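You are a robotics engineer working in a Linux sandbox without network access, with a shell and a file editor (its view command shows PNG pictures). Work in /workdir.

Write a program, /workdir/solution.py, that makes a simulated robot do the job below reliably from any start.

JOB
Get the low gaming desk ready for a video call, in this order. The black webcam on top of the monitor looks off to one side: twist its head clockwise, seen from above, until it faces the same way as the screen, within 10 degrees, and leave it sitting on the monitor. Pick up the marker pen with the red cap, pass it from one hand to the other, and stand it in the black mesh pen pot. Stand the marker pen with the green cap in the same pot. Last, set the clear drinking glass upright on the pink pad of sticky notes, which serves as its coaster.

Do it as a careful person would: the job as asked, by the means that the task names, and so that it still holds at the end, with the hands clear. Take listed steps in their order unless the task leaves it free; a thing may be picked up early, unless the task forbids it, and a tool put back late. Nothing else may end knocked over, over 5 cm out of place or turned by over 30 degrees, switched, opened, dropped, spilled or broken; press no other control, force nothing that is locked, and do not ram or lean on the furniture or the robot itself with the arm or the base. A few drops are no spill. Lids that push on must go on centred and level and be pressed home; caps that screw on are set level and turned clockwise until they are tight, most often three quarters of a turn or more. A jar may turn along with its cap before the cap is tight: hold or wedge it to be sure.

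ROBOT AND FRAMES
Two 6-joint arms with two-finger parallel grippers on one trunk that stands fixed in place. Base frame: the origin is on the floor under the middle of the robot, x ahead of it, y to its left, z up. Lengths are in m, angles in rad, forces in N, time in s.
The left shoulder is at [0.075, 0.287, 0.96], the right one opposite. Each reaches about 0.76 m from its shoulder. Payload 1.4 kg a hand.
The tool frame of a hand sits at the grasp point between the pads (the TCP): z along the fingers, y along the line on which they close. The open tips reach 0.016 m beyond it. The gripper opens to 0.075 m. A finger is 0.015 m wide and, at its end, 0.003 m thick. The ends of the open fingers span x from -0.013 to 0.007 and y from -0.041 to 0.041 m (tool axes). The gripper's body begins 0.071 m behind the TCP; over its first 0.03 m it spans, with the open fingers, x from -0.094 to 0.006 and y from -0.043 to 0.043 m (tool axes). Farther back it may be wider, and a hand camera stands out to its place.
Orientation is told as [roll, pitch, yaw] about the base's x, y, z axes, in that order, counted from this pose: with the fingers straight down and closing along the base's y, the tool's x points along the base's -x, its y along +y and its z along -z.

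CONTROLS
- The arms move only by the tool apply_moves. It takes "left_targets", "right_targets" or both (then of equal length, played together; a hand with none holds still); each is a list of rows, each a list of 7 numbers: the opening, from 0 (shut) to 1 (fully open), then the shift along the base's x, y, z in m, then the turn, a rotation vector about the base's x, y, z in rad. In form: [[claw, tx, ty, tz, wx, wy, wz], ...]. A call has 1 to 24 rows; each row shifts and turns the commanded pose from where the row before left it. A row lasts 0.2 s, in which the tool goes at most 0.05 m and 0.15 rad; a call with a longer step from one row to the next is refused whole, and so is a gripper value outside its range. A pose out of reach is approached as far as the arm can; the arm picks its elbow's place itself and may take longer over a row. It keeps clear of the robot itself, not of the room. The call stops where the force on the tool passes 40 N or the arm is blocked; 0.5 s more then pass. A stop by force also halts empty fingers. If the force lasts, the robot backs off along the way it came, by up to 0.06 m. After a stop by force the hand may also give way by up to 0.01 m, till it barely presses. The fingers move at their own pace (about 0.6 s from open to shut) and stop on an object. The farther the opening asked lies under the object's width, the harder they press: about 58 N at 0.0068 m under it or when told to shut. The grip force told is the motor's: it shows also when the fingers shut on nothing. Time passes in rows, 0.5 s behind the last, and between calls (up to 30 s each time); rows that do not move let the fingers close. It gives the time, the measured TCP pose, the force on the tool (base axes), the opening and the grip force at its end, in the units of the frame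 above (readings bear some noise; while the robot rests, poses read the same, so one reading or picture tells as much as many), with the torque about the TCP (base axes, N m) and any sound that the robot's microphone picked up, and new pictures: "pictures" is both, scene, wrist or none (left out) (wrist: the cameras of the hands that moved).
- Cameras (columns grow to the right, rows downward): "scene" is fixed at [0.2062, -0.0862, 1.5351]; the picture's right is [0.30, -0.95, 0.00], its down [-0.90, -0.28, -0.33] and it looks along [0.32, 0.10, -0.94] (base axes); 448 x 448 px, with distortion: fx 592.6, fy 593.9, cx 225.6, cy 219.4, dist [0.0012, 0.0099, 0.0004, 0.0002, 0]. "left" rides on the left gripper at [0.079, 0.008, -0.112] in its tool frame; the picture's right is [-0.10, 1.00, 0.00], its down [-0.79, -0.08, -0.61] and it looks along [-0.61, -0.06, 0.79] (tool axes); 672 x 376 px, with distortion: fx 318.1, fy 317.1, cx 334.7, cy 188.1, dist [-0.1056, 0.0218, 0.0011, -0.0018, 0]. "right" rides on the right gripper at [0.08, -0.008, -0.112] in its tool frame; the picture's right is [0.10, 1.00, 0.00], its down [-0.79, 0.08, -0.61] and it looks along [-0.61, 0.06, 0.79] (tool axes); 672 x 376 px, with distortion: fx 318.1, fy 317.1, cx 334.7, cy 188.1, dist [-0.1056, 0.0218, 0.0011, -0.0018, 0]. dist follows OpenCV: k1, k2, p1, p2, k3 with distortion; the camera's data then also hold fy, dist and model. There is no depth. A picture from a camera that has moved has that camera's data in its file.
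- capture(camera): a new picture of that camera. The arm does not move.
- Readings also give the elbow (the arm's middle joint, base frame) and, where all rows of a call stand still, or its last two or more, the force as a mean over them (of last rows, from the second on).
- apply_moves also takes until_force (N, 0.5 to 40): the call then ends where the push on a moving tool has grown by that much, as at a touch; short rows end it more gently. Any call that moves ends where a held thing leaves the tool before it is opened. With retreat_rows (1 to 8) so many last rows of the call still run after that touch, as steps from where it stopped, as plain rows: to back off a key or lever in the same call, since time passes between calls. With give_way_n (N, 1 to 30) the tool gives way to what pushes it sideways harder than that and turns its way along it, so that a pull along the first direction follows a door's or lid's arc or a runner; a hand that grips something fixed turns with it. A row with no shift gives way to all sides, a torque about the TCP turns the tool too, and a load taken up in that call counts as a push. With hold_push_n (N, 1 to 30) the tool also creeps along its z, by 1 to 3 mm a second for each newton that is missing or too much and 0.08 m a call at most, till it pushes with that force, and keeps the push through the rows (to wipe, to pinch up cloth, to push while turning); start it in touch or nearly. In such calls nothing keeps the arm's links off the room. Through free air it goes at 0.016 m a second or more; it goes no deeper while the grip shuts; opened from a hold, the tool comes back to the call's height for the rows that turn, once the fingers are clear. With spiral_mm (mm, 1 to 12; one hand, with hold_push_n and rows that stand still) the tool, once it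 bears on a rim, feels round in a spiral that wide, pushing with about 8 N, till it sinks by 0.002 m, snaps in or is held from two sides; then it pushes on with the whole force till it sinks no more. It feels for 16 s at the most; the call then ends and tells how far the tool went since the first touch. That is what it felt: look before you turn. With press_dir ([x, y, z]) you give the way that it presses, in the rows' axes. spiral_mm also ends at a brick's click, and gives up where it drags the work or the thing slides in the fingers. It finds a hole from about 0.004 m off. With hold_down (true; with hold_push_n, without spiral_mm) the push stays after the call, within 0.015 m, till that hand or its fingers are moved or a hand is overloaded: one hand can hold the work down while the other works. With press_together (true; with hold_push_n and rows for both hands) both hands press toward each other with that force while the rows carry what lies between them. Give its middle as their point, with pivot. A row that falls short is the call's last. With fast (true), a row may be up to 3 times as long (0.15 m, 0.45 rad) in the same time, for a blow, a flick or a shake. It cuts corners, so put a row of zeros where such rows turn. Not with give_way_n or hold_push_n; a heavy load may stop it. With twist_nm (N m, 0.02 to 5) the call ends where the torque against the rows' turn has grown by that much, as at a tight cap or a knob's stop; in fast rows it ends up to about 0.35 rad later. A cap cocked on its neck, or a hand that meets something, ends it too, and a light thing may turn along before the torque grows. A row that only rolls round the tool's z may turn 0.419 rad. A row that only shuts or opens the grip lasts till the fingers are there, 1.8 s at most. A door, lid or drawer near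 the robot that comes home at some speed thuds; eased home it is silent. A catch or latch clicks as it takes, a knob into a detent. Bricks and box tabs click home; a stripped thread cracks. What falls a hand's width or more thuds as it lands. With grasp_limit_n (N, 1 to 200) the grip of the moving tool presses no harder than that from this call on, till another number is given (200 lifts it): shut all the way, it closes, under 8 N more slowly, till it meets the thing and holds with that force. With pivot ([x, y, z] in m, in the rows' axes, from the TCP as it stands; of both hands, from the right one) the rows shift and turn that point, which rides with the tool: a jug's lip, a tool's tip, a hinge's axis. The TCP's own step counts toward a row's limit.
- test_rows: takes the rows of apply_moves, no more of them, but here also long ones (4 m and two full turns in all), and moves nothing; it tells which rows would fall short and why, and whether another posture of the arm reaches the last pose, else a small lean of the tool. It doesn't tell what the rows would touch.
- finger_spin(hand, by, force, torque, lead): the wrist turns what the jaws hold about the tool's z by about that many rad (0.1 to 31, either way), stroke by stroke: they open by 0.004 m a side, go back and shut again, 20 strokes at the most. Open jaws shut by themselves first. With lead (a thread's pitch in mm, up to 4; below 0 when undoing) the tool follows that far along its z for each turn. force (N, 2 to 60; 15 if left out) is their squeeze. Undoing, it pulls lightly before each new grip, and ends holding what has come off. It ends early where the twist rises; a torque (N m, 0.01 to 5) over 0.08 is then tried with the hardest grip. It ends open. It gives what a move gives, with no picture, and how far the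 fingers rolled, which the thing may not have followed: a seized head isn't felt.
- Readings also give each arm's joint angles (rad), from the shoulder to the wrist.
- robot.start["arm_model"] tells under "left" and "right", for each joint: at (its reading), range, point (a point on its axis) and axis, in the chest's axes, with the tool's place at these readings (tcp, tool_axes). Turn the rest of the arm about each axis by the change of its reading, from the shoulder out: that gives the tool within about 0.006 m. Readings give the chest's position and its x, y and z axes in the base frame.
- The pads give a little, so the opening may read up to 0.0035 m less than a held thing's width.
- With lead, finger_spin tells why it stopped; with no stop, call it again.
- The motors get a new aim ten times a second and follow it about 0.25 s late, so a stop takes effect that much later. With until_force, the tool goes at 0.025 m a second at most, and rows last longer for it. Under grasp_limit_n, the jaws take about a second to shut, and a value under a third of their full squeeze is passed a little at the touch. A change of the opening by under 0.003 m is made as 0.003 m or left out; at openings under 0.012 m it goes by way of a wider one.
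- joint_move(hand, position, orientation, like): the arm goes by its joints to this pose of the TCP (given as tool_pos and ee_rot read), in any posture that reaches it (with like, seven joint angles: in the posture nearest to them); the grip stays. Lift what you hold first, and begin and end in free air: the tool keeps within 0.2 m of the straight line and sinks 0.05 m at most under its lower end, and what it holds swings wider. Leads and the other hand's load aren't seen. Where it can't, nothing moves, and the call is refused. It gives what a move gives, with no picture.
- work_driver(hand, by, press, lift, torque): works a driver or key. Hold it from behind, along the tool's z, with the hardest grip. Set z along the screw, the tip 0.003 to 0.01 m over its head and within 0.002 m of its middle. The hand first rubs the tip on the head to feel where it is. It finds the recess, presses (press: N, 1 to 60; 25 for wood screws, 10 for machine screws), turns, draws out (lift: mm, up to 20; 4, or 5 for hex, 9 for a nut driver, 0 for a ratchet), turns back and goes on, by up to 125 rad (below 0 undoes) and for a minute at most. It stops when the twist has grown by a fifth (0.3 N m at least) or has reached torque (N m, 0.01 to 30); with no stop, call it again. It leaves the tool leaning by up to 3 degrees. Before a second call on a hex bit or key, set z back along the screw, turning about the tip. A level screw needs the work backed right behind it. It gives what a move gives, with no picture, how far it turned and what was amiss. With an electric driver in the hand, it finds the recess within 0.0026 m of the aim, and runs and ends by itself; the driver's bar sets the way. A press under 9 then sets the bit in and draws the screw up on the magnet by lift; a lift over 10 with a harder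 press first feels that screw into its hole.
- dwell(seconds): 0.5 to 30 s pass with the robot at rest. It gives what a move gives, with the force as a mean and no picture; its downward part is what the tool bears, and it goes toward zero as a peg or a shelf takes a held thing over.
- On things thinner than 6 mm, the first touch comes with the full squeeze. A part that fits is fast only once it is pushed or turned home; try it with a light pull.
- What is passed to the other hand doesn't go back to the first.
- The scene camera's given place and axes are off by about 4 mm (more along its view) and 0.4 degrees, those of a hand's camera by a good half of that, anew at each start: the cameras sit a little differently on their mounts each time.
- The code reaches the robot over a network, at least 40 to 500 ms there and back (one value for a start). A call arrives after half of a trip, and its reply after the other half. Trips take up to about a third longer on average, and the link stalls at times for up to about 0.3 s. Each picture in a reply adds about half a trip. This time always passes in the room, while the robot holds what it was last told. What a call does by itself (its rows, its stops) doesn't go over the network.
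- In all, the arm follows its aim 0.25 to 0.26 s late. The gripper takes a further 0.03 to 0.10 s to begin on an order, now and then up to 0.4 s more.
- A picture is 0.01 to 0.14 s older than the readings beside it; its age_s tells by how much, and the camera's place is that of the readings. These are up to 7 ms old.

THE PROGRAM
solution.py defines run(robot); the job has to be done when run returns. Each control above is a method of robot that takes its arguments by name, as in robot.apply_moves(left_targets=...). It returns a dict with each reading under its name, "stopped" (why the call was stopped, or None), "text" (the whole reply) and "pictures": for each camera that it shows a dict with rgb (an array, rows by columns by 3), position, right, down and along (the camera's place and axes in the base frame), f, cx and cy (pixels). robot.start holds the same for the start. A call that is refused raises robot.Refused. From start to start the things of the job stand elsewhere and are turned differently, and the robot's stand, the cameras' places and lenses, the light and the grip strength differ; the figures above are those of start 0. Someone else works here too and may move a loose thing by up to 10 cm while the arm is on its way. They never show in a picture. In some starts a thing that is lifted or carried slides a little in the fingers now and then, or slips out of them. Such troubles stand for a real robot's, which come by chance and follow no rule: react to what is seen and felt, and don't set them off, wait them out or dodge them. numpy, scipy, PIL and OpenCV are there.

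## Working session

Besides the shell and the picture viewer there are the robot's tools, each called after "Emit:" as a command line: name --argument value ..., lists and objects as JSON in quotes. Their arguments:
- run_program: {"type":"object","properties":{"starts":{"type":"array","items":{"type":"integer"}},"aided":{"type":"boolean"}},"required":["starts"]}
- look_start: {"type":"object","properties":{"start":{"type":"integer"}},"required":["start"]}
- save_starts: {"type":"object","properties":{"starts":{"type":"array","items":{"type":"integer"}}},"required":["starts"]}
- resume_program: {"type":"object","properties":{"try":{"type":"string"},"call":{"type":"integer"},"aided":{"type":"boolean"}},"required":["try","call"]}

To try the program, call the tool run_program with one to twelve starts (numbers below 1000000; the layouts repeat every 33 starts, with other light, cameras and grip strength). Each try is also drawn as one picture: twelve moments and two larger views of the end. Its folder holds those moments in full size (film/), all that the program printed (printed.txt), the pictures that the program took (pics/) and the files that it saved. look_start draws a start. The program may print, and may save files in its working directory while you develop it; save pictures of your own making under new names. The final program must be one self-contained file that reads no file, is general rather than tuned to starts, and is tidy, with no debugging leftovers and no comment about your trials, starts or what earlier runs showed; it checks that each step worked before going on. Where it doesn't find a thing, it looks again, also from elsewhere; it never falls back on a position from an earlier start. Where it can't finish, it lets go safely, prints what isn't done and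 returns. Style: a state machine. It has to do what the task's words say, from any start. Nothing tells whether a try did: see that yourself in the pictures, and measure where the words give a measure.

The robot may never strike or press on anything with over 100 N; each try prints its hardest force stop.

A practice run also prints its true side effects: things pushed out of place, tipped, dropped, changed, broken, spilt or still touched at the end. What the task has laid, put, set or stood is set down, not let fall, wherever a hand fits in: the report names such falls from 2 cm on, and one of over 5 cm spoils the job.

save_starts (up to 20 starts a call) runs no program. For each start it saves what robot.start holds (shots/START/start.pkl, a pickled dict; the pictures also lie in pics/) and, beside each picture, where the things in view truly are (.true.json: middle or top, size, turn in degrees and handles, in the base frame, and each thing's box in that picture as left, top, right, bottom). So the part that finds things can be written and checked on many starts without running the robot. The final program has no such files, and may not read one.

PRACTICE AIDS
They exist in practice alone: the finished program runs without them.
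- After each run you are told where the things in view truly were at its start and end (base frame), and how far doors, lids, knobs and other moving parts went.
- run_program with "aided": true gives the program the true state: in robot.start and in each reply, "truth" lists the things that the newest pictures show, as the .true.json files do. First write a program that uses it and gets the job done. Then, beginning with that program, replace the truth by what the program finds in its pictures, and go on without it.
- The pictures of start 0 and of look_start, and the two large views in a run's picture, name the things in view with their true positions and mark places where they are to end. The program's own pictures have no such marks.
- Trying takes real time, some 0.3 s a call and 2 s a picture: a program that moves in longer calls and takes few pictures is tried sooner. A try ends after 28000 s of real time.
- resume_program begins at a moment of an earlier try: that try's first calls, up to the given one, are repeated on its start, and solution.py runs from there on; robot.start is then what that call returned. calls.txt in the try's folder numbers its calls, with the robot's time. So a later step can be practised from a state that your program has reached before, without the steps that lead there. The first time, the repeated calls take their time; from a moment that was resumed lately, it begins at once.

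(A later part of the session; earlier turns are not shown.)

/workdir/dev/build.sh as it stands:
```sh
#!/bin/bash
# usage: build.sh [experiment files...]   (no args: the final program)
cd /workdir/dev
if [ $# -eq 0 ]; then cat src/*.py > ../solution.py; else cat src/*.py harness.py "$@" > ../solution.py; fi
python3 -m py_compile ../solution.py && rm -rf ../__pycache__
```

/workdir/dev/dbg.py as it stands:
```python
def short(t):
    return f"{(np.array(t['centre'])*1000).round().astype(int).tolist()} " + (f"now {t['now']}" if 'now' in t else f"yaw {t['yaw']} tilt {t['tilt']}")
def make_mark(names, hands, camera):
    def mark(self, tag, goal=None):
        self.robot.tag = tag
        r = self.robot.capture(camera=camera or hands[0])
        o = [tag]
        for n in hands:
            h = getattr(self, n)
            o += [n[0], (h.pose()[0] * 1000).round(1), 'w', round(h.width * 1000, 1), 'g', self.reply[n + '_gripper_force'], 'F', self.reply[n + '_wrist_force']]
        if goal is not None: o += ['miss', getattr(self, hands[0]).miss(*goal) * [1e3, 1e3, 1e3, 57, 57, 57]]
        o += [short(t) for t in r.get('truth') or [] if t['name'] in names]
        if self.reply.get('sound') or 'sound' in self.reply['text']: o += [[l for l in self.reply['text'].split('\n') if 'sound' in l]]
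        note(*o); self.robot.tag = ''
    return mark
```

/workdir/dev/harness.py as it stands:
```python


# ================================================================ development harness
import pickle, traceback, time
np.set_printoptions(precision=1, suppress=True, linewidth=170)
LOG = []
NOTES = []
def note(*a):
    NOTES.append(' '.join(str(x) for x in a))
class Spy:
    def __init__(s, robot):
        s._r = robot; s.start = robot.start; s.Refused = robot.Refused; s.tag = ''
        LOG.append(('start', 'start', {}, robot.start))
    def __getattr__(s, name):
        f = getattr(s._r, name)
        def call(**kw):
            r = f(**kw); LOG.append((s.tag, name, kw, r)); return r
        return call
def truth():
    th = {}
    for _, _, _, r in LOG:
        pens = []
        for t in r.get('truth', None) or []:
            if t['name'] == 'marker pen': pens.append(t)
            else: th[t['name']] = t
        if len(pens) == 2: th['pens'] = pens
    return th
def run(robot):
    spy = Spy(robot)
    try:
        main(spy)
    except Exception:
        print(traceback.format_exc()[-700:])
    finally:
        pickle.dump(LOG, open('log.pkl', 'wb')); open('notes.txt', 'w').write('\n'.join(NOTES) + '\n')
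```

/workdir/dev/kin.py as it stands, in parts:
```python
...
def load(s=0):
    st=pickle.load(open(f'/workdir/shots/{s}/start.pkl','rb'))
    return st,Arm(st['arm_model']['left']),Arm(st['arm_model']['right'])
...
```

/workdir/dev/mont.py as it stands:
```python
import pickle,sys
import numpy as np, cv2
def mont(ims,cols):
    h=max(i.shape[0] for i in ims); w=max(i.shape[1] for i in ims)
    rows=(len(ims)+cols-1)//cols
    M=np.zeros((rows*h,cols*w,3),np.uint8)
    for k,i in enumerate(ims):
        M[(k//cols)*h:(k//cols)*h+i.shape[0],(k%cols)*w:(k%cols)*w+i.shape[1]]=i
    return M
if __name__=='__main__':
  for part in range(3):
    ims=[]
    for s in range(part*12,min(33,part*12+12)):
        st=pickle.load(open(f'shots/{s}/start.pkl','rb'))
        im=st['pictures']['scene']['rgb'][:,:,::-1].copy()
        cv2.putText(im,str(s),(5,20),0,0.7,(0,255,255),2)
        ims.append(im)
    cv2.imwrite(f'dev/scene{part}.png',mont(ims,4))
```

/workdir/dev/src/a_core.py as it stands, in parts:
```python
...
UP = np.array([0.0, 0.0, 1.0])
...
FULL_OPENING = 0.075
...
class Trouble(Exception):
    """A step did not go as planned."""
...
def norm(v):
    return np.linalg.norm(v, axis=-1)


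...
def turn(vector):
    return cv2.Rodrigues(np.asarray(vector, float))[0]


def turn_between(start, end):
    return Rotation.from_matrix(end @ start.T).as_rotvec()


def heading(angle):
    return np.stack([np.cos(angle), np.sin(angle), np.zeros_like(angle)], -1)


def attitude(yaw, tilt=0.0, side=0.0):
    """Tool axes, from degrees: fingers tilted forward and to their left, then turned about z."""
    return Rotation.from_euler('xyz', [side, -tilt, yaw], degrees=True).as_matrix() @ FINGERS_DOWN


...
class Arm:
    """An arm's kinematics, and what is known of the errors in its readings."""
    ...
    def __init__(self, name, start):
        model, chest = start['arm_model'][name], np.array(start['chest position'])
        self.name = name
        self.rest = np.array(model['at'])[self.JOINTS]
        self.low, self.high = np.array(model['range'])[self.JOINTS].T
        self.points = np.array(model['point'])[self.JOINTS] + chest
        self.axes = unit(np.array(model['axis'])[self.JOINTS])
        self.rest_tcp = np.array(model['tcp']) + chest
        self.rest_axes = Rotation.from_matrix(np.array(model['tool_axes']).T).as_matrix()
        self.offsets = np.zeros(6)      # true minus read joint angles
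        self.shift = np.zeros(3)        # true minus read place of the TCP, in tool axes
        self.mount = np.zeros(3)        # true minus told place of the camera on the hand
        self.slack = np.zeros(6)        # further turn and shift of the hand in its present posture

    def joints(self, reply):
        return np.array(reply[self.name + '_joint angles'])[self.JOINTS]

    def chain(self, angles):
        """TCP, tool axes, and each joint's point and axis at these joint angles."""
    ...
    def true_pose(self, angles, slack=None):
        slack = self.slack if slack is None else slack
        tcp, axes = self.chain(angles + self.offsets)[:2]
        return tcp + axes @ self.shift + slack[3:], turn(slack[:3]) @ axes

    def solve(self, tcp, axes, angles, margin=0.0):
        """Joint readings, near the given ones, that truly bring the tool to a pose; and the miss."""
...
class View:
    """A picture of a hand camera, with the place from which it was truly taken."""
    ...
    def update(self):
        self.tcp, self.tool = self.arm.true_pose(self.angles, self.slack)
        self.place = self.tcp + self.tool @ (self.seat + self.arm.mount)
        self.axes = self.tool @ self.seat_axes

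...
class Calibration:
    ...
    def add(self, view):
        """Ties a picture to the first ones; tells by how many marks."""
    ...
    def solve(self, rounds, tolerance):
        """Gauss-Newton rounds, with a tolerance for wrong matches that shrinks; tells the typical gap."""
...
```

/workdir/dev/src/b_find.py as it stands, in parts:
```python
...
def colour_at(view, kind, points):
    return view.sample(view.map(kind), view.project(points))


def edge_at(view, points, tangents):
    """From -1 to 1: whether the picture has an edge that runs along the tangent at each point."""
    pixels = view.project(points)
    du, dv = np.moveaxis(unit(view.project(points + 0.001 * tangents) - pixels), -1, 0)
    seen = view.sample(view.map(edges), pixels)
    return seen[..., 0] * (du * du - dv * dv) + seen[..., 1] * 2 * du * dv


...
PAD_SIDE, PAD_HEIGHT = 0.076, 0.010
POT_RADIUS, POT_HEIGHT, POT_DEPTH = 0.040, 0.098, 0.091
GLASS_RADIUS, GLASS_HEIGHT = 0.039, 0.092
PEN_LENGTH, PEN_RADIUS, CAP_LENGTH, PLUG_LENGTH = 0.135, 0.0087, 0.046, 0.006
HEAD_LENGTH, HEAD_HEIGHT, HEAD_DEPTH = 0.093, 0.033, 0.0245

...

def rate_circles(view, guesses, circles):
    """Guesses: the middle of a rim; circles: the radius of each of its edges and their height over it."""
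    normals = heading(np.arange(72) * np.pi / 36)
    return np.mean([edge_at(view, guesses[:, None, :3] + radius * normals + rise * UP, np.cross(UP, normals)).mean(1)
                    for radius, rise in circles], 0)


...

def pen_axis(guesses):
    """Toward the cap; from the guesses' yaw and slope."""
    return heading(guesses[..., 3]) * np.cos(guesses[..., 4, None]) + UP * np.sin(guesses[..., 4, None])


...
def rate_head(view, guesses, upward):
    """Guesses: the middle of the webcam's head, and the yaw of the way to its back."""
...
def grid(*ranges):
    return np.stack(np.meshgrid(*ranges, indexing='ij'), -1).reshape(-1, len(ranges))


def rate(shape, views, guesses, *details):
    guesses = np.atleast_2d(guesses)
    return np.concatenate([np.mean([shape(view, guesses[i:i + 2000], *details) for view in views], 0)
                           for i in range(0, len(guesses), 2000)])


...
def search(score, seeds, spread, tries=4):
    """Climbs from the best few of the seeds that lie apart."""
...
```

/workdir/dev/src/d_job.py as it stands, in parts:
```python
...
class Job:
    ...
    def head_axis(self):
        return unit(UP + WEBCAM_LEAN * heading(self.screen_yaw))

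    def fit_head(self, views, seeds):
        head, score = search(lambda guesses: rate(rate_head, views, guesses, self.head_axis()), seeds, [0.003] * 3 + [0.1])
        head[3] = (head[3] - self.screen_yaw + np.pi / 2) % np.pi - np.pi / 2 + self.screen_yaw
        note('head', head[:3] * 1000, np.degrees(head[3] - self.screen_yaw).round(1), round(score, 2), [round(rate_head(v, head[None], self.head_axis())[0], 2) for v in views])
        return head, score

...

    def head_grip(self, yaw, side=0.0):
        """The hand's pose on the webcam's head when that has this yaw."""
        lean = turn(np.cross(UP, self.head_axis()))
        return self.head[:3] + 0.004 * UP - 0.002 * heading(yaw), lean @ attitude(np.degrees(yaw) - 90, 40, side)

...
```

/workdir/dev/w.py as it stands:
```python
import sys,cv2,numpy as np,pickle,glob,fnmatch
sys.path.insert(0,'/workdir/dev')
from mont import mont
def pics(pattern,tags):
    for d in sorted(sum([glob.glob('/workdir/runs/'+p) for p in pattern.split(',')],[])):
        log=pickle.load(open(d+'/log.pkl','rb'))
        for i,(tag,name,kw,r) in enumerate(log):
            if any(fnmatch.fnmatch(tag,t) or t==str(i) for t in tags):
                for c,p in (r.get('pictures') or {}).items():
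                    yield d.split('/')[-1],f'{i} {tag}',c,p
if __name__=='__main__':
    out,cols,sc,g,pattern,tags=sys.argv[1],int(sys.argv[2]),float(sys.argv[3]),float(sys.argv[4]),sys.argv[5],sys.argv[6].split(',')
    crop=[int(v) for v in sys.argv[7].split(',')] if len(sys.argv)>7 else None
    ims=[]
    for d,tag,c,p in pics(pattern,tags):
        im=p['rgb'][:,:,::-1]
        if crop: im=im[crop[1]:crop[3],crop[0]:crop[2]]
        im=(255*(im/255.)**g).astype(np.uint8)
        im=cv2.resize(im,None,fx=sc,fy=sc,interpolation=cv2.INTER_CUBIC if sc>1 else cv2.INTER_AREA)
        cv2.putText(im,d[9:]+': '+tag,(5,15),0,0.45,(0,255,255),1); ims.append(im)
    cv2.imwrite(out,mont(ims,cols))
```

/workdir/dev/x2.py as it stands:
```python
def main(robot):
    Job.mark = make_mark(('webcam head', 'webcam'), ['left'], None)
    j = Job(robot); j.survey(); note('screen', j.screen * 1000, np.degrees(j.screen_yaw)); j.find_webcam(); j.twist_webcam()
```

```bash
cd /workdir/dev; python3 w.py a.png 5 1.0 0.7 008_start2,008_start22 'at,grip,turn,open,out' 180,0,500,250
```

```text
(no output)
```

View /workdir/dev/a.png

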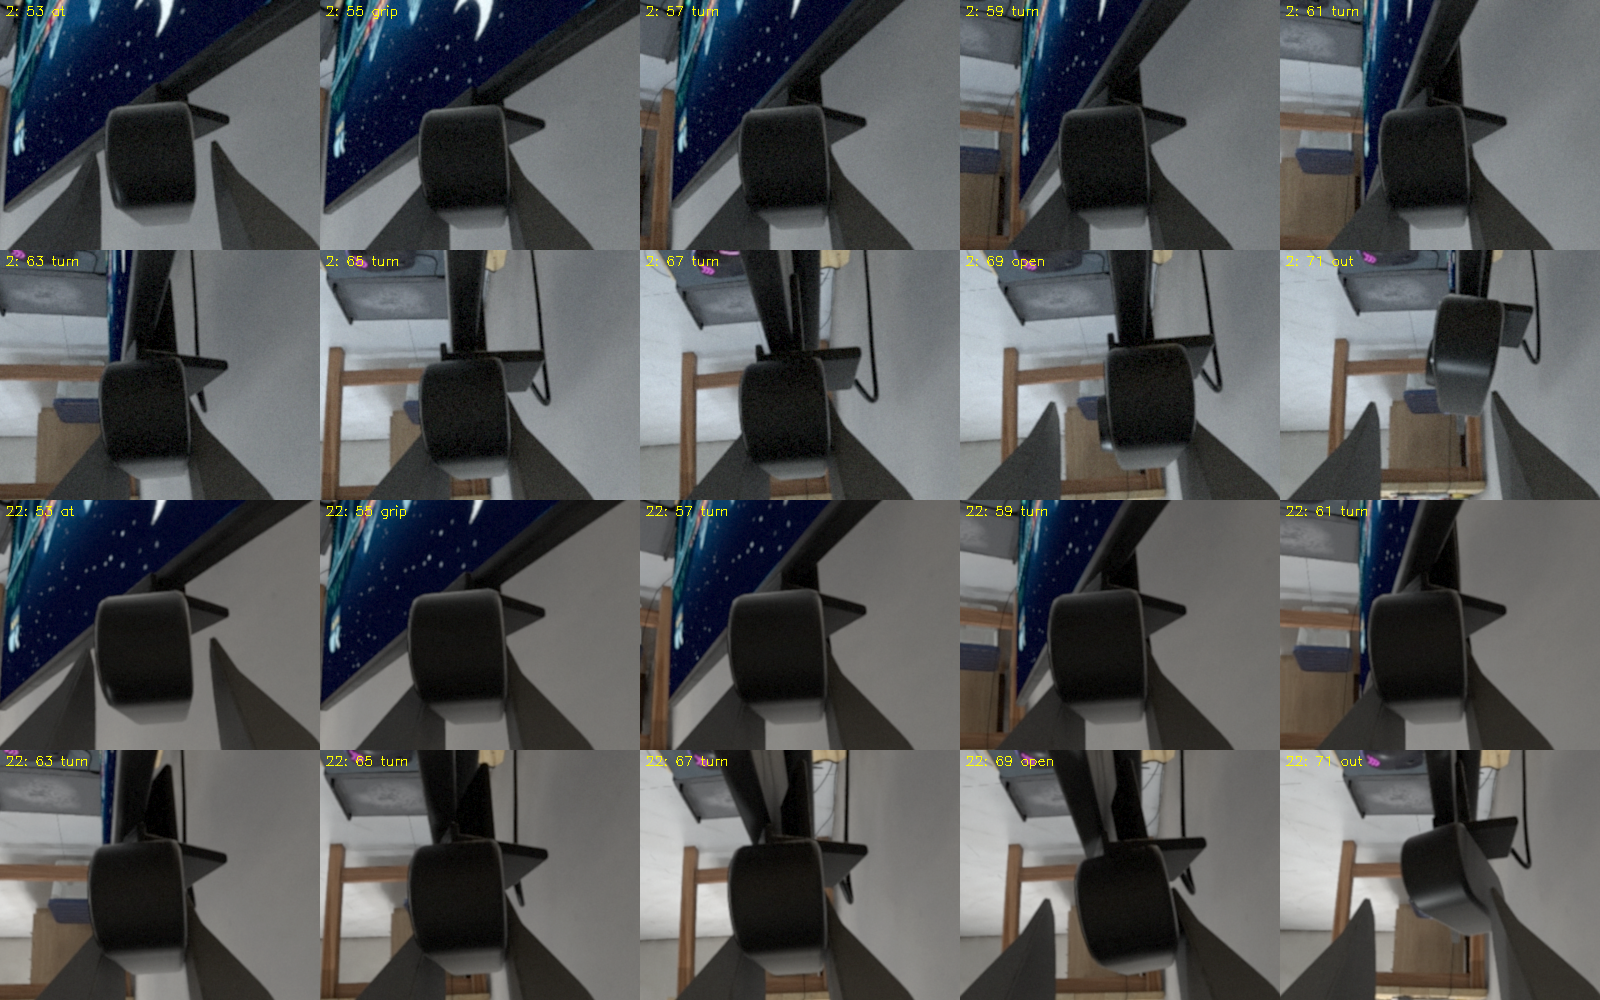

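View /workdir/runs/008_start22/film.png

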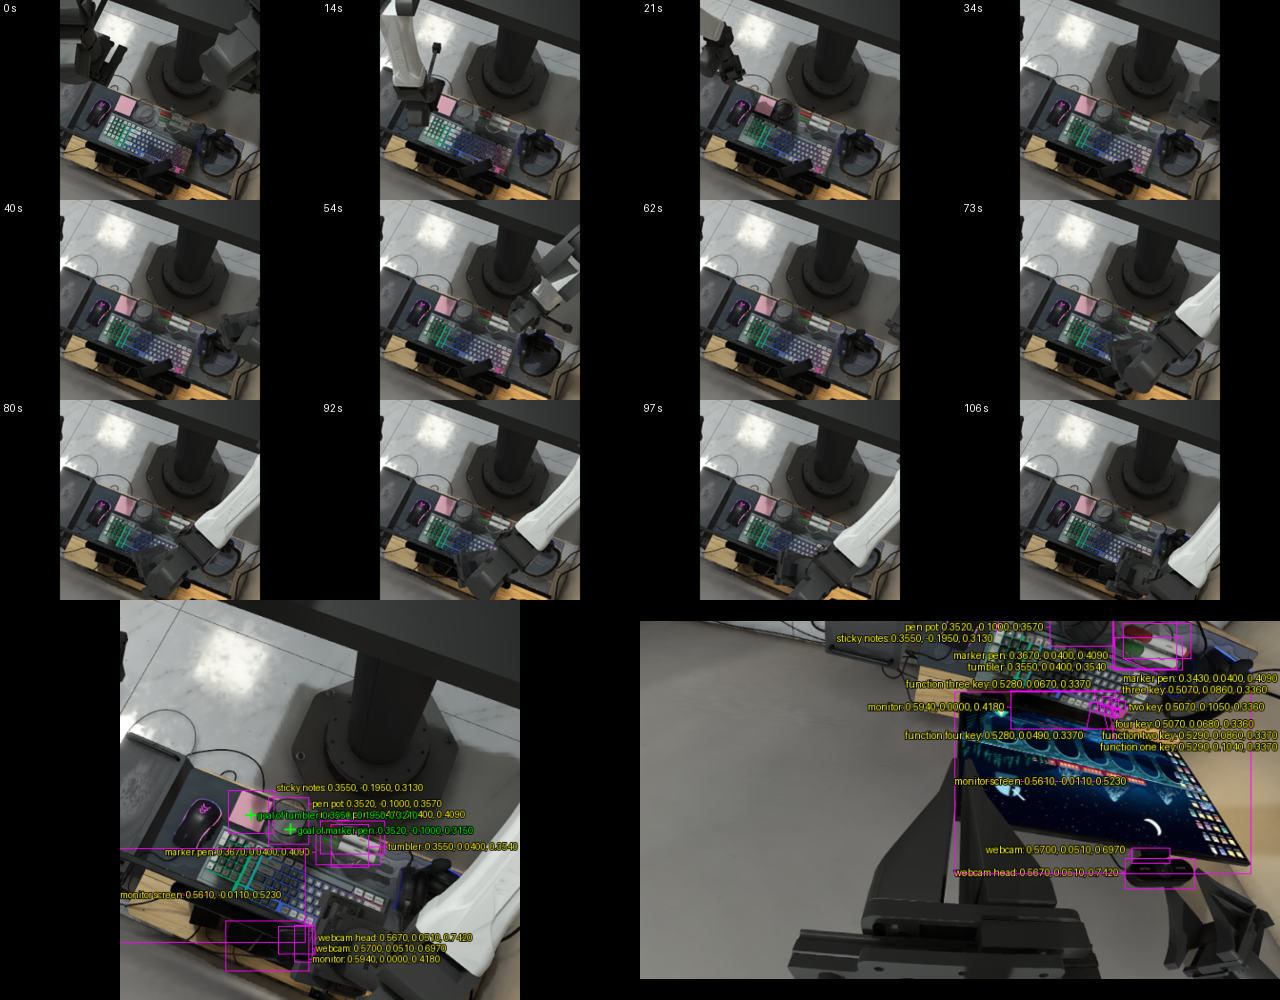

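```bash
cd /workdir/dev; cat > lag2.py <<'E'
exec(open('lib.py').read())
def trace(d):
    log=pickle.load(open(d+'/log.pkl','rb')); st=log[0][3]
    A={h:Arm(h,st) for h in('left','right')}; out=[]
    aim={h:A[h].chain(A[h].joints(st))[:2] for h in A}; qc={h:A[h].joints(st) for h in A}; qm=dict(qc)
    for i,(tag,name,kw,r) in enumerate(log):
        if name!='apply_moves': continue
        for h in A:
            if h+'_targets' not in kw: continue
            path=[qc[h]]
            for row in kw[h+'_targets']:
                aim[h]=(aim[h][0]+row[1:4],turn(row[4:])@aim[h][1]); path.append(A[h].solve(*aim[h],path[-1])[0])
            qc[h]=path[-1]; q=A[h].joints(r)
            out.append((i,tag,h,np.array(path),q,q-qm[h],r[h+'_wrist_force'])); qm[h]=q
    return out
if __name__=='__main__':
    import collections
    for d in sys.argv[1:]:
        T=trace(d); S=collections.defaultdict(list)
        for i,tag,h,path,q,dq,F in T[:24]:
            k=max(0,len(path)-4); last=path[-1]-path[k]
            for j in range(6):
                if abs(last[j])>0.04: S[h,j,int(np.sign(last[j]))].append((q-path[-1])[j]*1000)
        for h in('left','right'):
            print(d[-7:],h,' | '.join(' '.join('%5.1f~%3.1f'%(np.mean(S[h,j,s]),np.std(S[h,j,s])) if S[h,j,s] else '    -    ' for s in(1,-1)) for j in range(6)))
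    for i,tag,h,path,q,dq,F in T[22:]:
        print(i,h[0],len(path)-1,'cmd',((path[-1]-path[0])*1000).round().astype(int),'moved',(dq*1000).round().astype(int),'lag',((q-path[-1])*1000).round().astype(int))
E
python3 lag2.py ../runs/007_* ../runs/008_start22 ../runs/008_start2 2>&1 | grep -v Warn
```

```text
start13 left  -3.0~3.1   3.6~1.3 | -12.9~4.8   3.3~0.0 |  -6.1~0.0  11.5~6.7 |  -7.8~2.8   1.5~4.4 | -10.9~2.7   6.5~1.4 |  -2.8~3.5   8.4~2.9
start13 right  -4.9~2.3   3.7~3.1 |  -9.8~2.1   5.0~0.0 |  -3.2~4.7   6.0~8.9 |  -6.2~5.9   6.0~2.4 |  -6.7~0.0   5.9~3.2 |  -4.7~2.5   1.9~1.3
_start2 left  -1.4~0.9   5.6~1.5 | -11.3~3.0   3.1~0.0 |  -7.7~0.0   9.9~5.2 |  -6.5~5.6   3.7~6.8 |  -4.3~3.2   5.1~4.3 |   0.6~2.5   6.9~3.5
_start2 right  -2.0~0.5   3.8~1.3 | -11.1~4.2   6.7~0.0 |  -4.5~5.3  10.6~6.6 |  -7.4~5.2   6.7~4.8 |  -1.8~0.0   5.4~2.7 |  -5.4~2.7   8.7~1.9
start22 left  -2.6~2.4   6.3~1.5 | -10.1~2.4   9.6~0.0 |  -2.5~6.0   7.8~3.9 |  -5.7~2.3   9.9~8.0 |  -8.3~3.2   7.5~2.0 |  -2.8~2.4   8.6~1.5
start22 right  -1.0~2.3   4.4~2.0 |  -9.4~1.6   4.3~1.8 |  -5.7~3.3  10.0~5.4 |  -8.4~5.3   8.0~7.0 |  -6.8~0.0   5.9~2.7 |  -6.7~1.3   8.0~5.5
_start5 left  -3.4~2.2   3.9~1.2 | -11.0~4.8   5.8~0.0 |  -8.9~0.4  10.2~6.4 |  -8.3~6.5   5.2~5.1 | -10.0~1.7   4.9~2.9 |  -2.3~2.9   5.9~1.1
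_start5 right  -3.9~2.1   4.0~1.0 |  -8.6~3.1   4.6~0.0 |  -3.3~7.4   9.4~6.1 |  -9.6~3.8   6.7~7.0 |  -8.8~0.0   7.5~2.0 |  -2.5~2.3   6.8~0.5
start22 left  -2.1~2.6   8.2~1.3 |  -8.9~2.8  13.6~0.0 |   1.0~2.5   6.3~4.4 |  -5.1~3.9   3.5~3.5 |  -8.6~0.7  10.0~2.8 |  -2.4~1.8  10.8~2.8
start22 right  -1.3~1.1   5.9~4.6 | -11.6~2.3   5.4~0.7 |  -3.5~5.5   9.8~3.2 |  -8.5~3.8   7.0~7.8 |  -6.8~0.0   7.2~2.7 |  -3.5~2.6  10.7~5.5
_start2 left  -2.1~0.8   7.1~1.0 | -12.7~3.6   7.0~0.0 | -15.7~0.0  11.4~5.3 | -10.1~5.9   6.0~8.3 |  -4.1~2.7   8.1~2.6 |   1.1~2.5   7.0~2.2
_start2 right  -1.5~1.8   2.5~2.5 | -10.8~2.4   9.9~0.0 |  -3.2~3.5  10.8~3.0 |  -8.6~4.4   6.4~3.4 |   0.2~0.0   2.9~3.1 |  -4.2~3.0   5.8~1.2
42 l 7 cmd [   8   98   21 -119    4    7] moved [   4   97    5 -103    2    1] lag [  2 -18   6  -3   7   5]
44 l 7 cmd [ 17  80 -77 -12  22  50] moved [ 14  83 -70  -9  12  42] lag [ -1 -15  13   0  -3  -3]
45 l 6 cmd [ 12  58 -64   0   6   3] moved [  8  61 -66  -2   4  11] lag [ -5 -12  11  -2  -5   5]
46 l 6 cmd [ 14  61 -70   6   7   2] moved [ 16  64 -79   5  12  -2] lag [-3 -9  1 -2  0  1]
47 l 4 cmd [-1 -8 19 -1 -6  1] moved [ 2 -2 11  0  0  0] lag [ 0 -3 -6 -1  6  1]
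48 l 1 cmd [-2 -3  1 -1 -3  0] moved [-2  0  1  0 -2  0] lag [ 0  0 -7 -1  7  0]
49 l 1 cmd [-1 -3  1 -1 -2  0] moved [ 0  0  2 -1 -2  2] lag [ 1  2 -5 -1  6  2]
50 l 3 cmd [-1 -3 -1  0  0 -1] moved [0 0 0 0 0 0] lag [ 1  5 -4 -1  6  3]
51 l 3 cmd [-1 -3 -1  0  0 -1] moved [ 0  0  2 -4  0  0] lag [ 2  8 -1 -6  6  5]
52 l 3 cmd [-1 -3 -3  4  0 -1] moved [0 0 0 0 0 0] lag [ 2 11  2 -9  6  6]
54 l 3 cmd [0 0 0 0 0 0] moved [ 0  0  3  0  2 -4] lag [ 2 11  5 -9  8  2]
56 l 5 cmd [ -13   33  -73   85  -72 -117] moved [ -10   16  -71   88  -63 -106] lag [ 5 -6  7 -7 17 13]
58 l 6 cmd [ -14   54 -105  111  -72 -129] moved [ -14   54 -108  106  -70 -133] lag [  5  -6   5 -12  19   8]
60 l 5 cmd [ -11   67 -137  142  -62 -130] moved [ -11   65 -137  129  -59 -131] lag [  4  -8   5 -25  21   8]
62 l 5 cmd [  -8  105 -217  198  -53 -137] moved [ -10  113 -225  192  -59 -143] lag [  2   0  -3 -31  15   2]
64 l 5 cmd [  -5  147 -306  229  -36 -129] moved [  -2  119 -251  197  -30 -131] lag [  6 -28  52 -63  21   0]
66 l 6 cmd [  -6  -36   73   41  -31 -136] moved [  -7   17  -33   95  -28 -139] lag [  4  26 -54  -8  24  -3]
68 l 3 cmd [0 0 0 0 0 0] moved [ -2   0  -4   5 -12  -2] lag [  2  26 -58  -3  12  -5]
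70 l 8 cmd [ -71 -119   62  115  -16  -97] moved [ -68 -118   96  124  -21  -84] lag [  5  27 -24   6   7   8]
```

```bash
cd /workdir/dev; cat > t6.py <<'E'
exec(open('lib.py').read())
st=pickle.load(open('/workdir/shots/0/start.pkl','rb')); a=Arm('left',st)
for W in([.613,.096,.739],[.563,.046,.739]):
  for lean in(3,0,-3,-6):
    row=[]
    for tilt in(35,42,50):
        es=[]
        for yaw in(5,0,-3):
            R=turn([0,np.radians(lean),0])@attitude(yaw-90,tilt); p=np.array(W)+[-.002,0,.004]
            q,e=a.solve(p,R,a.rest,0.01); es.append(np.degrees(q[2]) if e<5e-4 else -e*1000)
        row.append(np.array(es))
    print(W,lean,*row,np.degrees(q))
E
python3 t6.py
```

```text
[0.613, 0.096, 0.739] 3 [-14.9 -20.6 -24. ] [ -9.2 -15.5 -19.3] [ -2.  -12.  -17.4] [ 10.7  94.5   5.6  69.   40.4 -74.9]
[0.613, 0.096, 0.739] 0 [ -7.1 -13.4 -16.6] [ -1.3  -9.4 -13.5] [ 32.2  -4.1 -11.2] [ 10.8  95.3   3.9  68.3  40.9 -75.9]
[0.613, 0.096, 0.739] -3 [15.6 -4.6 -9.7] [34.9 -1.5 -5.3] [43.5 24.3 -3.4] [ 10.9  90.5  13.8  61.9  41.4 -76.9]
[0.613, 0.096, 0.739] -6 [38.3 25.7 -1.4] [45.8 34.4 21.4] [51.6 39.5 27.4] [ 11.   83.9  27.4  53.7  41.8 -78.1]
[0.563, 0.046, 0.739] 3 [40.3 29.8 13.8] [50.7 41.6 34.1] [59.3 50.1 42.9] [ 16.8  76.3  42.9  47.5  41.1 -68.8]
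[0.563, 0.046, 0.739] 0 [49.7 42.9 37.6] [57.8 50.5 45.2] [64.9 57.  51.1] [ 17.   72.4  51.1  40.4  42.  -68.8]
[0.563, 0.046, 0.739] -3 [57.1 51.6 47.8] [63.8 57.6 53.3] [69.8 62.8 57.8] [ 17.3  69.2  57.8  34.   42.9 -68.8]
[0.563, 0.046, 0.739] -6 [63.4 58.7 55.6] [69.1 63.7 60. ] [74.3 68.  63.6] [ 17.5  66.6  63.6  28.   43.8 -68.9]
```

```bash
cd /workdir/dev; cat > src/c_move.py <<'E'


# ---------------------------------------------------------------- moving

BRISK, CALM, SLOW = (0.03, 0.1), (0.012, 0.07), (0.004, 0.035)      # shift and turn in a row


def waypoints(poses, pace):
    """The poses, one a row, of a way through the given ones that eases in and out."""
    legs = np.array([np.r_[b[0] - a[0], turn_between(a[1], b[1])] for a, b in zip(poses, poses[1:])])
    marks = np.r_[0, np.cumsum(np.maximum(norm(legs[:, :3]) / pace[0], norm(legs[:, 3:]) / pace[1]) + 1e-9)]
    count = int(np.ceil(marks[-1])) + 2
    speeds = np.minimum(np.minimum(np.arange(count), np.arange(count)[::-1]) + 1, 3)
    for mark in np.cumsum(speeds) / speeds.sum() * marks[-1]:
        leg = min(np.searchsorted(marks, mark), len(legs)) - 1
        step = legs[leg] * (mark - marks[leg]) / (marks[leg + 1] - marks[leg])
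        yield poses[leg][0] + step[:3], turn(step[3:]) @ poses[leg][1]


class Hand:
    """Moves one arm to true poses and takes its pictures.

    Friction holds each joint back behind its command, so the command leads by as much, whichever
    way the joint turns; how much that is, is learnt from where the joints come to rest.
    """

    USUAL_LEAD = np.array([0.004, 0.011, 0.008, 0.007, 0.007, 0.005])

    def __init__(self, name, job):
        self.name, self.job = name, job
        self.arm = Arm(name, job.robot.start)
        self.opening = float(np.clip(self.width, 0, FULL_OPENING))
        self.command = self.angles
        self.lead_down, self.lead_up = -self.USUAL_LEAD, self.USUAL_LEAD

    @property
    def width(self):
        return self.job.reply[self.name + '_width']

    @property
    def angles(self):
        return self.arm.joints(self.job.reply)

    def pose(self):
        return self.arm.true_pose(self.angles)

    def miss(self, tcp, axes):
        at, at_axes = self.pose()
        return np.r_[tcp - at, turn_between(at_axes, axes)]

    def reaches(self, tcp, axes):
        return self.arm.solve(tcp, axes, self.arm.rest, 0.03)[1] < 0.0005

    def send(self, rows, **options):
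        """Plays rows; a call that ends early is trouble."""
        for part in np.array_split(np.array(rows), (len(rows) + 23) // 24):
            reply = self.job.reply = self.job.robot.apply_moves(**{self.name + '_targets': part.tolist()}, **options)
            cause = reply['stopped'] or next((key for key in reply if 'out of reach' in key), None)
            if cause:
                self.command = self.angles
                raise Trouble(f'the {self.name} hand was stopped ({cause})')

    def move(self, *goals, pace=BRISK, free=True):
        """Takes the TCP through poses; `free` says that it presses on nothing."""
        angles, rows = self.angles, []
        lead, aim = self.command - angles, self.arm.chain(self.command)[:2]
        for pose in waypoints([self.pose(), *goals], pace):
            before, angles = angles, self.arm.solve(*pose, angles, 0.004)[0]
            lead = np.clip(lead + 8 * (angles - before), self.lead_down, self.lead_up)
            self.command = np.clip(angles + lead, self.arm.stops[0] + 0.001, self.arm.stops[1] - 0.001)
            last, aim = aim, self.arm.chain(self.command)[:2]
            step = np.r_[aim[0] - last[0], turn_between(last[1], aim[1])]
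            parts = int(max(norm(step[:3]) / 0.048, norm(step[3:]) / 0.145)) + 1
            rows += [[self.opening / FULL_OPENING, *(step / parts)]] * parts
        self.send(rows)
        if free:
            short, usual = 0.6 * (angles - self.angles), self.USUAL_LEAD
            self.lead_up = np.clip(self.lead_up + short * (lead >= self.lead_up), 0.2 * usual, 2.2 * usual)
            self.lead_down = np.clip(self.lead_down + short * (lead <= self.lead_down), -2.2 * usual, -0.2 * usual)

    def settle(self, tcp, axes, tolerance=0.001, tries=5):
        """Moves to a pose close by, and works off what it then still misses."""
        for _ in range(tries):
            miss = self.miss(tcp, axes)
            if norm(miss[:3]) < tolerance and norm(miss[3:]) < 15 * tolerance:
                break
            self.move((tcp, axes), pace=SLOW)

    def creep(self, start, end, axes, steps):
        """Goes along a line in steps, each of which mends the miss of the one before."""
        for k in range(1, steps + 1):
            self.move((start + (end - start) * k / steps, axes), pace=SLOW)

    def grip(self, opening, force=None):
        """Sets the jaws' opening, with a limit to their squeeze, and waits till they are there."""
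        self.opening = float(np.clip(opening, 0, FULL_OPENING))
        self.send([[self.opening / FULL_OPENING, 0, 0, 0, 0, 0, 0]] * 3, **({'grasp_limit_n': force} if force else {}))

    def picture(self):
        return View(self.arm, {**self.job.reply, **self.job.robot.capture(camera=self.name)})

    def look(self):
        """A picture that is tied to the earlier ones, which also tells where the hand truly is."""
        view = self.picture()
        self.job.calibration.add(view)
        self.job.calibration.solve(6, 0.012)
        view.update()
        self.arm.slack = view.slack
        return view
E
python3 - <<'E'
s=open('src/a_core.py').read()
s=s.replace("""        self.low, self.high = np.array(model['range'])[self.JOINTS].T
""","""        self.stops = np.array(model['range'])[self.JOINTS].T
        self.low, self.high = self.stops.copy()
        self.low[2] = max(self.low[2], 0.35)    # a straighter elbow gains little reach and is hard to steer
""")
open('src/a_core.py','w').write(s)
s=open('src/d_job.py').read()
a=s.index("    def head_grip(self")
s=s[:a]+'''    def head_grip(self, yaw, tilt, lean, sink=0.0):
        """The hand's pose on the webcam's head when that has this yaw; tilt and lean in degrees."""
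        leaning = turn(np.radians(lean) * np.cross(UP, heading(self.screen_yaw)))
        return self.head[:3] + (0.004 - sink) * UP - 0.002 * heading(yaw), leaning @ attitude(np.degrees(yaw) - 90, tilt)

    def twist_webcam(self):
        left = self.left
        for hold in ((40, 2), (44, 0), (46, -3), (47, -6)):
            if left.reaches(*self.head_grip(self.screen_yaw, *hold)):
                break
        note('hold', hold)
        tcp, axes = self.head_grip(self.head[3], *hold)
        left.opening = 0.065
        left.move((tcp - 0.06 * axes[:, 2] + 0.04 * UP, axes))
        left.look()
        left.move((tcp - 0.05 * axes[:, 2], axes), pace=CALM)
        left.look()
        self.head, score = self.fit_head(self.calibration.views[-4:], self.head[None])
        tcp, axes = self.head_grip(self.head[3], *hold)
        left.creep(tcp - 0.05 * axes[:, 2], tcp, axes, 2)
        self.mark('crept', (tcp, axes))
        left.settle(tcp, axes)
        self.mark('at', (tcp, axes))
        left.grip(0, 12)
        self.mark('grip')
        for yaws in np.array_split(np.linspace(self.head[3], self.screen_yaw, 10), 3):
            left.move(*[self.head_grip(yaw, *hold, sink=0.005) for yaw in yaws], pace=SLOW, free=False)
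            self.mark('turn', self.head_grip(yaws[-1], *hold))
        left.grip(FULL_OPENING)
        self.mark('open')
        tcp, axes = self.head_grip(self.screen_yaw, *hold)
        left.move((tcp + 0.045 * UP - 0.02 * axes[:, 2], axes), pace=SLOW)
        self.mark('out')
        return 'check_webcam'

    def mark(self, *a):
        pass
'''
s=s.replace("[round(rate_head(v, head[None], self.head_axis())[0], 2) for","[round(float(rate_head(v, head[None], self.head_axis())[0]), 2) for")
open('src/d_job.py','w').write(s)
E
./build.sh dbg.py x2.py
```

```text
(no output)
```

Emit:
run_program --starts '[22,2]' --aided true

```text
start 22: the program ran to its end; ended at 111 s after 64 calls; force stops 0; side effects: none; picture: runs/009_start22/film.png
truly, at the start (base frame, m): webcam head middle [0.563, 0.046, 0.739], turned to 40.0 degrees (shut -60.0, open 60.0); marker pen middle [0.343, 0.04, 0.409], turned -90.0 degrees; pen pot middle [0.352, -0.1, 0.357], turned -90.0 degrees; marker pen middle [0.367, 0.04, 0.409], turned -90.0 degrees; tumbler middle [0.355, 0.04, 0.354], turned -90.0 degrees; sticky notes middle [0.355, -0.195, 0.313], turned -90.0 degrees; webcam middle [0.569, 0.046, 0.695], turned -90.0 degrees; extension lead plug middle [0.309, 0.486, 0.76], turned -6.0 degrees
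truly, at the end (base frame, m): webcam head middle [0.562, 0.045, 0.739], turned to 2.8 degrees (shut -60.0, open 60.0); marker pen middle [0.343, 0.04, 0.409], turned -90.0 degrees; pen pot middle [0.352, -0.1, 0.357], turned -90.0 degrees; marker pen middle [0.367, 0.04, 0.409], turned -90.0 degrees; tumbler middle [0.355, 0.04, 0.354], turned -90.0 degrees; sticky notes middle [0.355, -0.195, 0.313], turned -90.0 degrees; webcam middle [0.569, 0.045, 0.695], turned -91.0 degrees; monitor screen middle [0.561, -0.011, 0.524], turned to -0.2 degrees (shut -4.0, open 15.0); monitor middle [0.594, 0.0, 0.418], turned -90.0 degrees
truly, parts that move: webcam head turns from -60 (shut) to 60 (open) degrees: 40 at the start, 2.8 to 40 on the way, 2.8 at the end; monitor screen turns from -4 (shut) to 15 (open) degrees: -0 at the start, -0.2 to -0 on the way, -0.2 at the end; keypad zero key slides from 0 (shut) to 4 (open) mm: -0 at the start, -0 to -0 on the way, -0 at the end; forward arrow key slides from 0 (shut) to 4 (open) mm: -0 at the start, -0 to -0 on the way, -0 at the end; decimal key slides from 0 (shut) to 4 (open) mm: -0 at the start, -0 to -0 on the way, -0 at the end; down arrow key slides from 0 (shut) to 4 (open) mm: -0 at the start, -0 to -0 on the way, -0 at the end; keypad two key slides from 0 (shut) to 4 (open) mm: -0 at the start, -0 to -0 on the way, -0 at the end; back arrow key slides from 0 (shut) to 4 (open) mm: -0 at the start, -0 to -0 on the way, -0 at the end

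start 2: the program ran to its end; ended at 106 s after 59 calls; force stops 0; side effects: none; picture: runs/009_start2/film.png
truly, at the start (base frame, m): webcam head middle [0.613, 0.096, 0.739], turned to 40.0 degrees (shut -60.0, open 60.0); marker pen middle [0.393, 0.09, 0.409], turned -90.0 degrees; pen pot middle [0.395, -0.037, 0.357], turned 178.0 degrees; marker pen middle [0.417, 0.09, 0.409], turned -90.0 degrees; tumbler middle [0.405, 0.09, 0.354], turned -90.0 degrees; sticky notes middle [0.405, -0.145, 0.313], turned -90.0 degrees; webcam middle [0.619, 0.096, 0.695], turned -90.0 degrees
truly, at the end (base frame, m): webcam head middle [0.612, 0.095, 0.739], turned to 1.9 degrees (shut -60.0, open 60.0); marker pen middle [0.393, 0.09, 0.409], turned -90.0 degrees; pen pot middle [0.395, -0.037, 0.357], turned 178.0 degrees; marker pen middle [0.417, 0.09, 0.409], turned -90.0 degrees; tumbler middle [0.405, 0.09, 0.354], turned -90.0 degrees; sticky notes middle [0.405, -0.145, 0.313], turned -90.0 degrees; webcam middle [0.619, 0.095, 0.695], turned -90.0 degrees; monitor screen middle [0.611, 0.039, 0.524], turned to -0.3 degrees (shut -4.0, open 15.0); monitor middle [0.644, 0.05, 0.418], turned -90.0 degrees
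truly, parts that move: webcam head turns from -60 (shut) to 60 (open) degrees: 40 at the start, 1.9 to 40 on the way, 1.9 at the end; monitor screen turns from -4 (shut) to 15 (open) degrees: -0 at the start, -0.3 to -0 on the way, -0.3 at the end; decimal key slides from 0 (shut) to 4 (open) mm: -0 at the start, -0 to -0 on the way, -0 at the end; keypad zero key slides from 0 (shut) to 4 (open) mm: -0 at the start, -0 to -0 on the way, -0 at the end; keypad enter key slides from 0 (shut) to 4 (open) mm: -0 at the start, -0 to -0 on the way, -0 at the end; forward arrow key slides from 0 (shut) to 4 (open) mm: -0 at the start, -0 to -0 on the way, -0 at the end; keypad three key slides from 0 (shut) to 4 (open) mm: -0 at the start, -0 to -0 on the way, -0 at the end; keypad two key slides from 0 (shut) to 4 (open) mm: -0 at the start, -0 to -0 on the way, -0 at the end
```

```bash
cd /workdir; cat runs/009_*/notes.txt
```

```text
screen [585.3  10.2 507.6] 1.1575778639032048
head [606.7 101.1 735.9] 38.6 0.6 [0.69, 0.51]
hold (46, -3)
head [606.4 101.5 737. ] 40.3 0.47 [0.66, 0.49, 0.11, 0.62]
crept l [605.4 100.7 741.1] w 64.7 g 0.1 F [-9.9, 3.0, 3.4] miss [-0.5 -0.5 -0.   0.2  0.1 -0.2] [613, 96, 739] now 40.0 [619, 96, 695] yaw -90.0 tilt 3
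at l [605.4 100.7 741.1] w 64.7 g 0.1 F [-9.9, 3.0, 3.4] miss [-0.5 -0.5 -0.   0.2  0.1 -0.2] [613, 96, 739] now 40.0 [619, 96, 695] yaw -90.0 tilt 3
grip l [605.9 100.5 740.9] w 27.3 g 8.7 F [-4.0, 0.4, 1.9] [612, 95, 740] now 39.7 [620, 96, 696] yaw -90.0 tilt 2
turn l [606.6 101.9 740. ] w 26.7 g 10.8 F [-11.1, 2.1, 5.1] miss [-2.  -1.3  1.   0.4 -0.2 -0.2] [611, 93, 741] now 28.0 [620, 96, 697] yaw -90.0 tilt 4
turn l [605.8  99.9 740.6] w 27.0 g 11.3 F [-12.1, 1.7, 4.2] miss [-1.3  1.2  0.4  0.6 -0.3 -0.3] [610, 92, 741] now 15.4 [620, 96, 697] yaw -91.0 tilt 5
turn l [605.7 100.3 741.5] w 27.0 g 10.7 F [3.7, -1.3, 0.1] miss [-1.3  1.2 -0.5  0.7  0.3 -0.3] [609, 92, 741] now 2.3 [620, 96, 698] yaw -91.0 tilt 6
open l [602.3 101.4 732.5] w 75.1 g 0.1 F [0.4, 0.2, 0.6] [612, 95, 739] now 1.9 [619, 95, 695] yaw -90.0 tilt 3
out l [602.1 115.7 796.4] w 75.1 g 0.1 F [6.9, -1.8, -1.6] [612, 95, 739] now 1.9 [619, 95, 695] yaw -90.0 tilt 3
screen [536.8  22.7 516.3] 1.197680419876453
head [557.6  53.7 735.9] 38.0 0.62 [0.62, 0.63]
hold (40, 2)
head [559.4  53.5 734. ] 38.3 0.47 [0.59, 0.63, 0.42, 0.24]
crept l [559.7  52.5 738.3] w 65.0 g 0.0 F [-4.6, 3.2, 2.2] miss [-1.8 -0.3 -0.4  0.1  0.2 -0.2] [563, 46, 739] now 40.0 [569, 46, 695] yaw -90.0 tilt 3
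at l [557.6  51.9 738.4] w 65.0 g 0.0 F [2.5, -0.5, -1.2] miss [ 0.3  0.3 -0.4  0.1  0.1  0.1] [563, 46, 739] now 40.0 [569, 46, 695] yaw -90.0 tilt 3
grip l [558.6  51.5 738.9] w 26.9 g 10.6 F [-0.1, 0.7, 0.7] [563, 45, 740] now 39.7 [570, 46, 695] yaw -90.0 tilt 2
turn l [559.3  53.9 737.1] w 26.9 g 10.8 F [-6.5, 1.9, 2.7] miss [-1.6 -1.4  0.8  0.4 -0.1 -0.6] [563, 45, 739] now 27.5 [570, 45, 695] yaw -90.0 tilt 2
turn l [559.2  54.  738.5] w 26.9 g 10.4 F [-6.3, 2.4, 2.9] miss [-1.7 -1.1 -0.6  0.4 -0.2 -0.6] [562, 45, 740] now 15.6 [569, 46, 695] yaw -91.0 tilt 2
turn l [558.4  54.7 737.9] w 26.9 g 11.2 F [-8.3, 1.5, 3.1] miss [-1.  -1.3  0.   0.4 -0.1 -0.7] [562, 45, 739] now 2.9 [569, 45, 695] yaw -91.0 tilt 2
open l [557.4  54.  732.2] w 74.9 g 0.1 F [-2.2, 0.1, 1.1] [562, 45, 739] now 2.8 [569, 45, 695] yaw -91.0 tilt 2
out l [557.   67.5 793.6] w 74.9 g 0.1 F [2.7, -1.5, -2.3] [562, 45, 739] now 2.8 [569, 45, 695] yaw -91.0 tilt 2
```

```bash
cd /workdir/dev; python3 - <<'E'
s=open('src/b_find.py').read()
a=s.index("def rate_circles"); b=s.index("def pen_axis")
s=s[:a]+'''def rate_rim(view, guesses, radii, count=72):
    """Guesses: the middle of a level rim, whose edges have these radii."""
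    normals = heading(np.arange(count) * 2 * np.pi / count)
    return np.mean([edge_at(view, guesses[:, None] + radius * normals - 0.001 * UP, np.cross(UP, normals)).mean(1)
                    for radius in radii], 0)


'''+s[b:]
s=s.replace("HEAD_LENGTH, HEAD_HEIGHT","POT_RIM, GLASS_RIM = (0.0375, 0.0405), (0.0375, 0.0395)\nHEAD_LENGTH, HEAD_HEIGHT",1)
s+='''

def best_rating(shape, views, guess, *details):
    """The mean rating of a guess in the two pictures that show it best."""
    return np.mean(sorted(shape(view, guess[None], *details)[0] for view in views)[-2:])


def find_pad(views, area, level, free=0.0):
    """The pad within an area (x from, x to, y from, y to), its height free by so much; and its rating."""
    seeds = grid(np.arange(*area[:2], 0.012), np.arange(*area[2:], 0.012), [level + PAD_HEIGHT], [-0.5, 0, 0.5])
    pad = search(lambda guesses: rate(rate_pad, views, guesses), seeds, [0.006, 0.006, free, 0.2], 2)[0]
    return pad, best_rating(rate_pad, views, pad)


def find_rim(views, area, height, radii, free=0.0, apart=None):
    """The middle of a rim within an area, and not at the place `apart`; and its rating."""
    seeds = grid(np.arange(*area[:2], 0.003), np.arange(*area[2:], 0.003), height + np.unique([-free, free]))
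    if apart is not None:
        seeds = seeds[norm(seeds[:, :2] - apart[:2]) > 0.06]
    seeds = seeds[np.argsort(-rate(rate_rim, views, seeds, [np.mean(radii)], 24))[:300]]
    rim = search(lambda guesses: rate(rate_rim, views, guesses, radii), seeds, [0.002, 0.002, free])[0]
    return rim, best_rating(rate_rim, views, rim, radii)


def fit_pen(views, seeds, colour, spread):
    pen = search(lambda guesses: rate(rate_pen, views, guesses, colour), np.atleast_2d(seeds), spread, 3)[0]
    return pen, best_rating(rate_pen, views, pen, colour)


def find_pen(views, area, heights, colour, free=0.0):
    """A pen that lies within an area at one of some heights; and its rating."""
    caps = grid(np.arange(*area[:2], 0.006), np.arange(*area[2:], 0.006), heights)
    around = 0.004 * heading(np.arange(6) * np.pi / 3)
    caps = caps[np.argsort(-np.mean([colour_at(view, colour, caps[:, None] + around) for view in views], (0, 2)))[:50]]
    which, yaws = grid(np.arange(len(caps)), np.arange(0, 2 * np.pi, 0.1)).T
    seeds = np.c_[caps[which.astype(int)] - (PEN_LENGTH - CAP_LENGTH) / 2 * heading(yaws), yaws, 0 * yaws]
    return fit_pen(views, seeds, colour, [0.004, 0.004, free, 0.06, 0])
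'''
open('src/b_find.py','w').write(s)
E
cat > t7.py <<'E'
exec(open('lib.py').read())
D=pickle.load(open('v007.pkl','rb'))
for k,(V,th,scr,yaw) in D.items():
    for v in V.values(): v.maps={}
    G=np.array(th['tumbler']['centre']);P=np.array(th['pen pot']['centre'])+[0,0,0.049];N=np.array(th['sticky notes']['centre'])+[0,0,.005]
    vs=[V[h+i] for h in'lr' for i in'356']; area=(scr[0]-0.29,scr[0]-0.06,scr[1]-0.36,scr[1]+0.25); t=time.time()
    pad,s=find_pad(vs,area,0.31,0.008); o=[k,'pad',(pad[:3]-N)*1000,round(s,2),round(time.time()-t,1)]
    pot,s=find_rim(vs,area,pad[2]-PAD_HEIGHT+POT_HEIGHT,POT_RIM,0.003); o+=['pot',(pot-P)*1000,round(s,2),round(time.time()-t,1)]
    lv=pot[2]-POT_HEIGHT
    g,s=find_rim(vs,area,lv+GLASS_HEIGHT,GLASS_RIM,0.001,pot); o+=['glass',(g-G-[0,0,.046])*1000,round(s,2),round(time.time()-t,1)]
    for col,dx in((red,-.012),(green,.012)):
        p,s=find_pen(vs,area,lv+np.array([.009,.037,.101]),col,0.003); o+=['pen',(p[:3]-G-[dx,0,.055])*1000,round(np.degrees(p[3])),round(s,2)]
    print(*o,round(time.time()-t,1))
E
python3 t7.py
```

```text
4 pad [-14.5  -6.9   4.6] 0.75 0.7 pot [-11.   -7.4   0.4] 0.66 1.5 glass [-7.4 -8.9  2.1] 0.33 2.3 pen [-6.  -7.2  0.3] 268 0.97 pen [-6.  -7.4 -0.1] 268 0.94 4.3
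13 pad [-25.3  -2.6   5.9] 0.85 0.6 pot [-22.6  -2.9   2.4] 0.66 1.4 glass [-19.7  -3.    3.6] 0.37 2.2 pen [-17.7  -2.9   2.4] 269 0.99 pen [-17.8  -2.8   1.8] 268 0.96 4.1
2 pad [-11.4   4.3   2.3] 0.94 0.6 pot [-11.2   3.5   0.6] 0.61 1.4 glass [  47.7 -172.3   -1.9] 0.24 2.1 pen [-10.9   3.1   0.8] 271 0.99 pen [-10.8   3.3  -0.8] 270 0.93 3.9
22 pad [-10.3   4.8   2. ] 0.84 0.6 pot [-10.1   4.9  -1.3] 0.62 1.3 glass [  65.7 -169.6   -9.3] 0.28 2.0 pen [-9.5  4.9 -0.6] 270 0.99 pen [-9.5  5.3 -1.8] 270 0.95 3.7
5 pad [-7.8  5.5  3.8] 0.86 0.6 pot [-9.6  4.7  1.6] 0.64 1.3 glass [ -22.5 -200.4    2.5] 0.33 2.0 pen [-10.3   4.7   0.8] 271 1.03 pen [-10.5   5.6   0.3] 271 0.98 3.7
```

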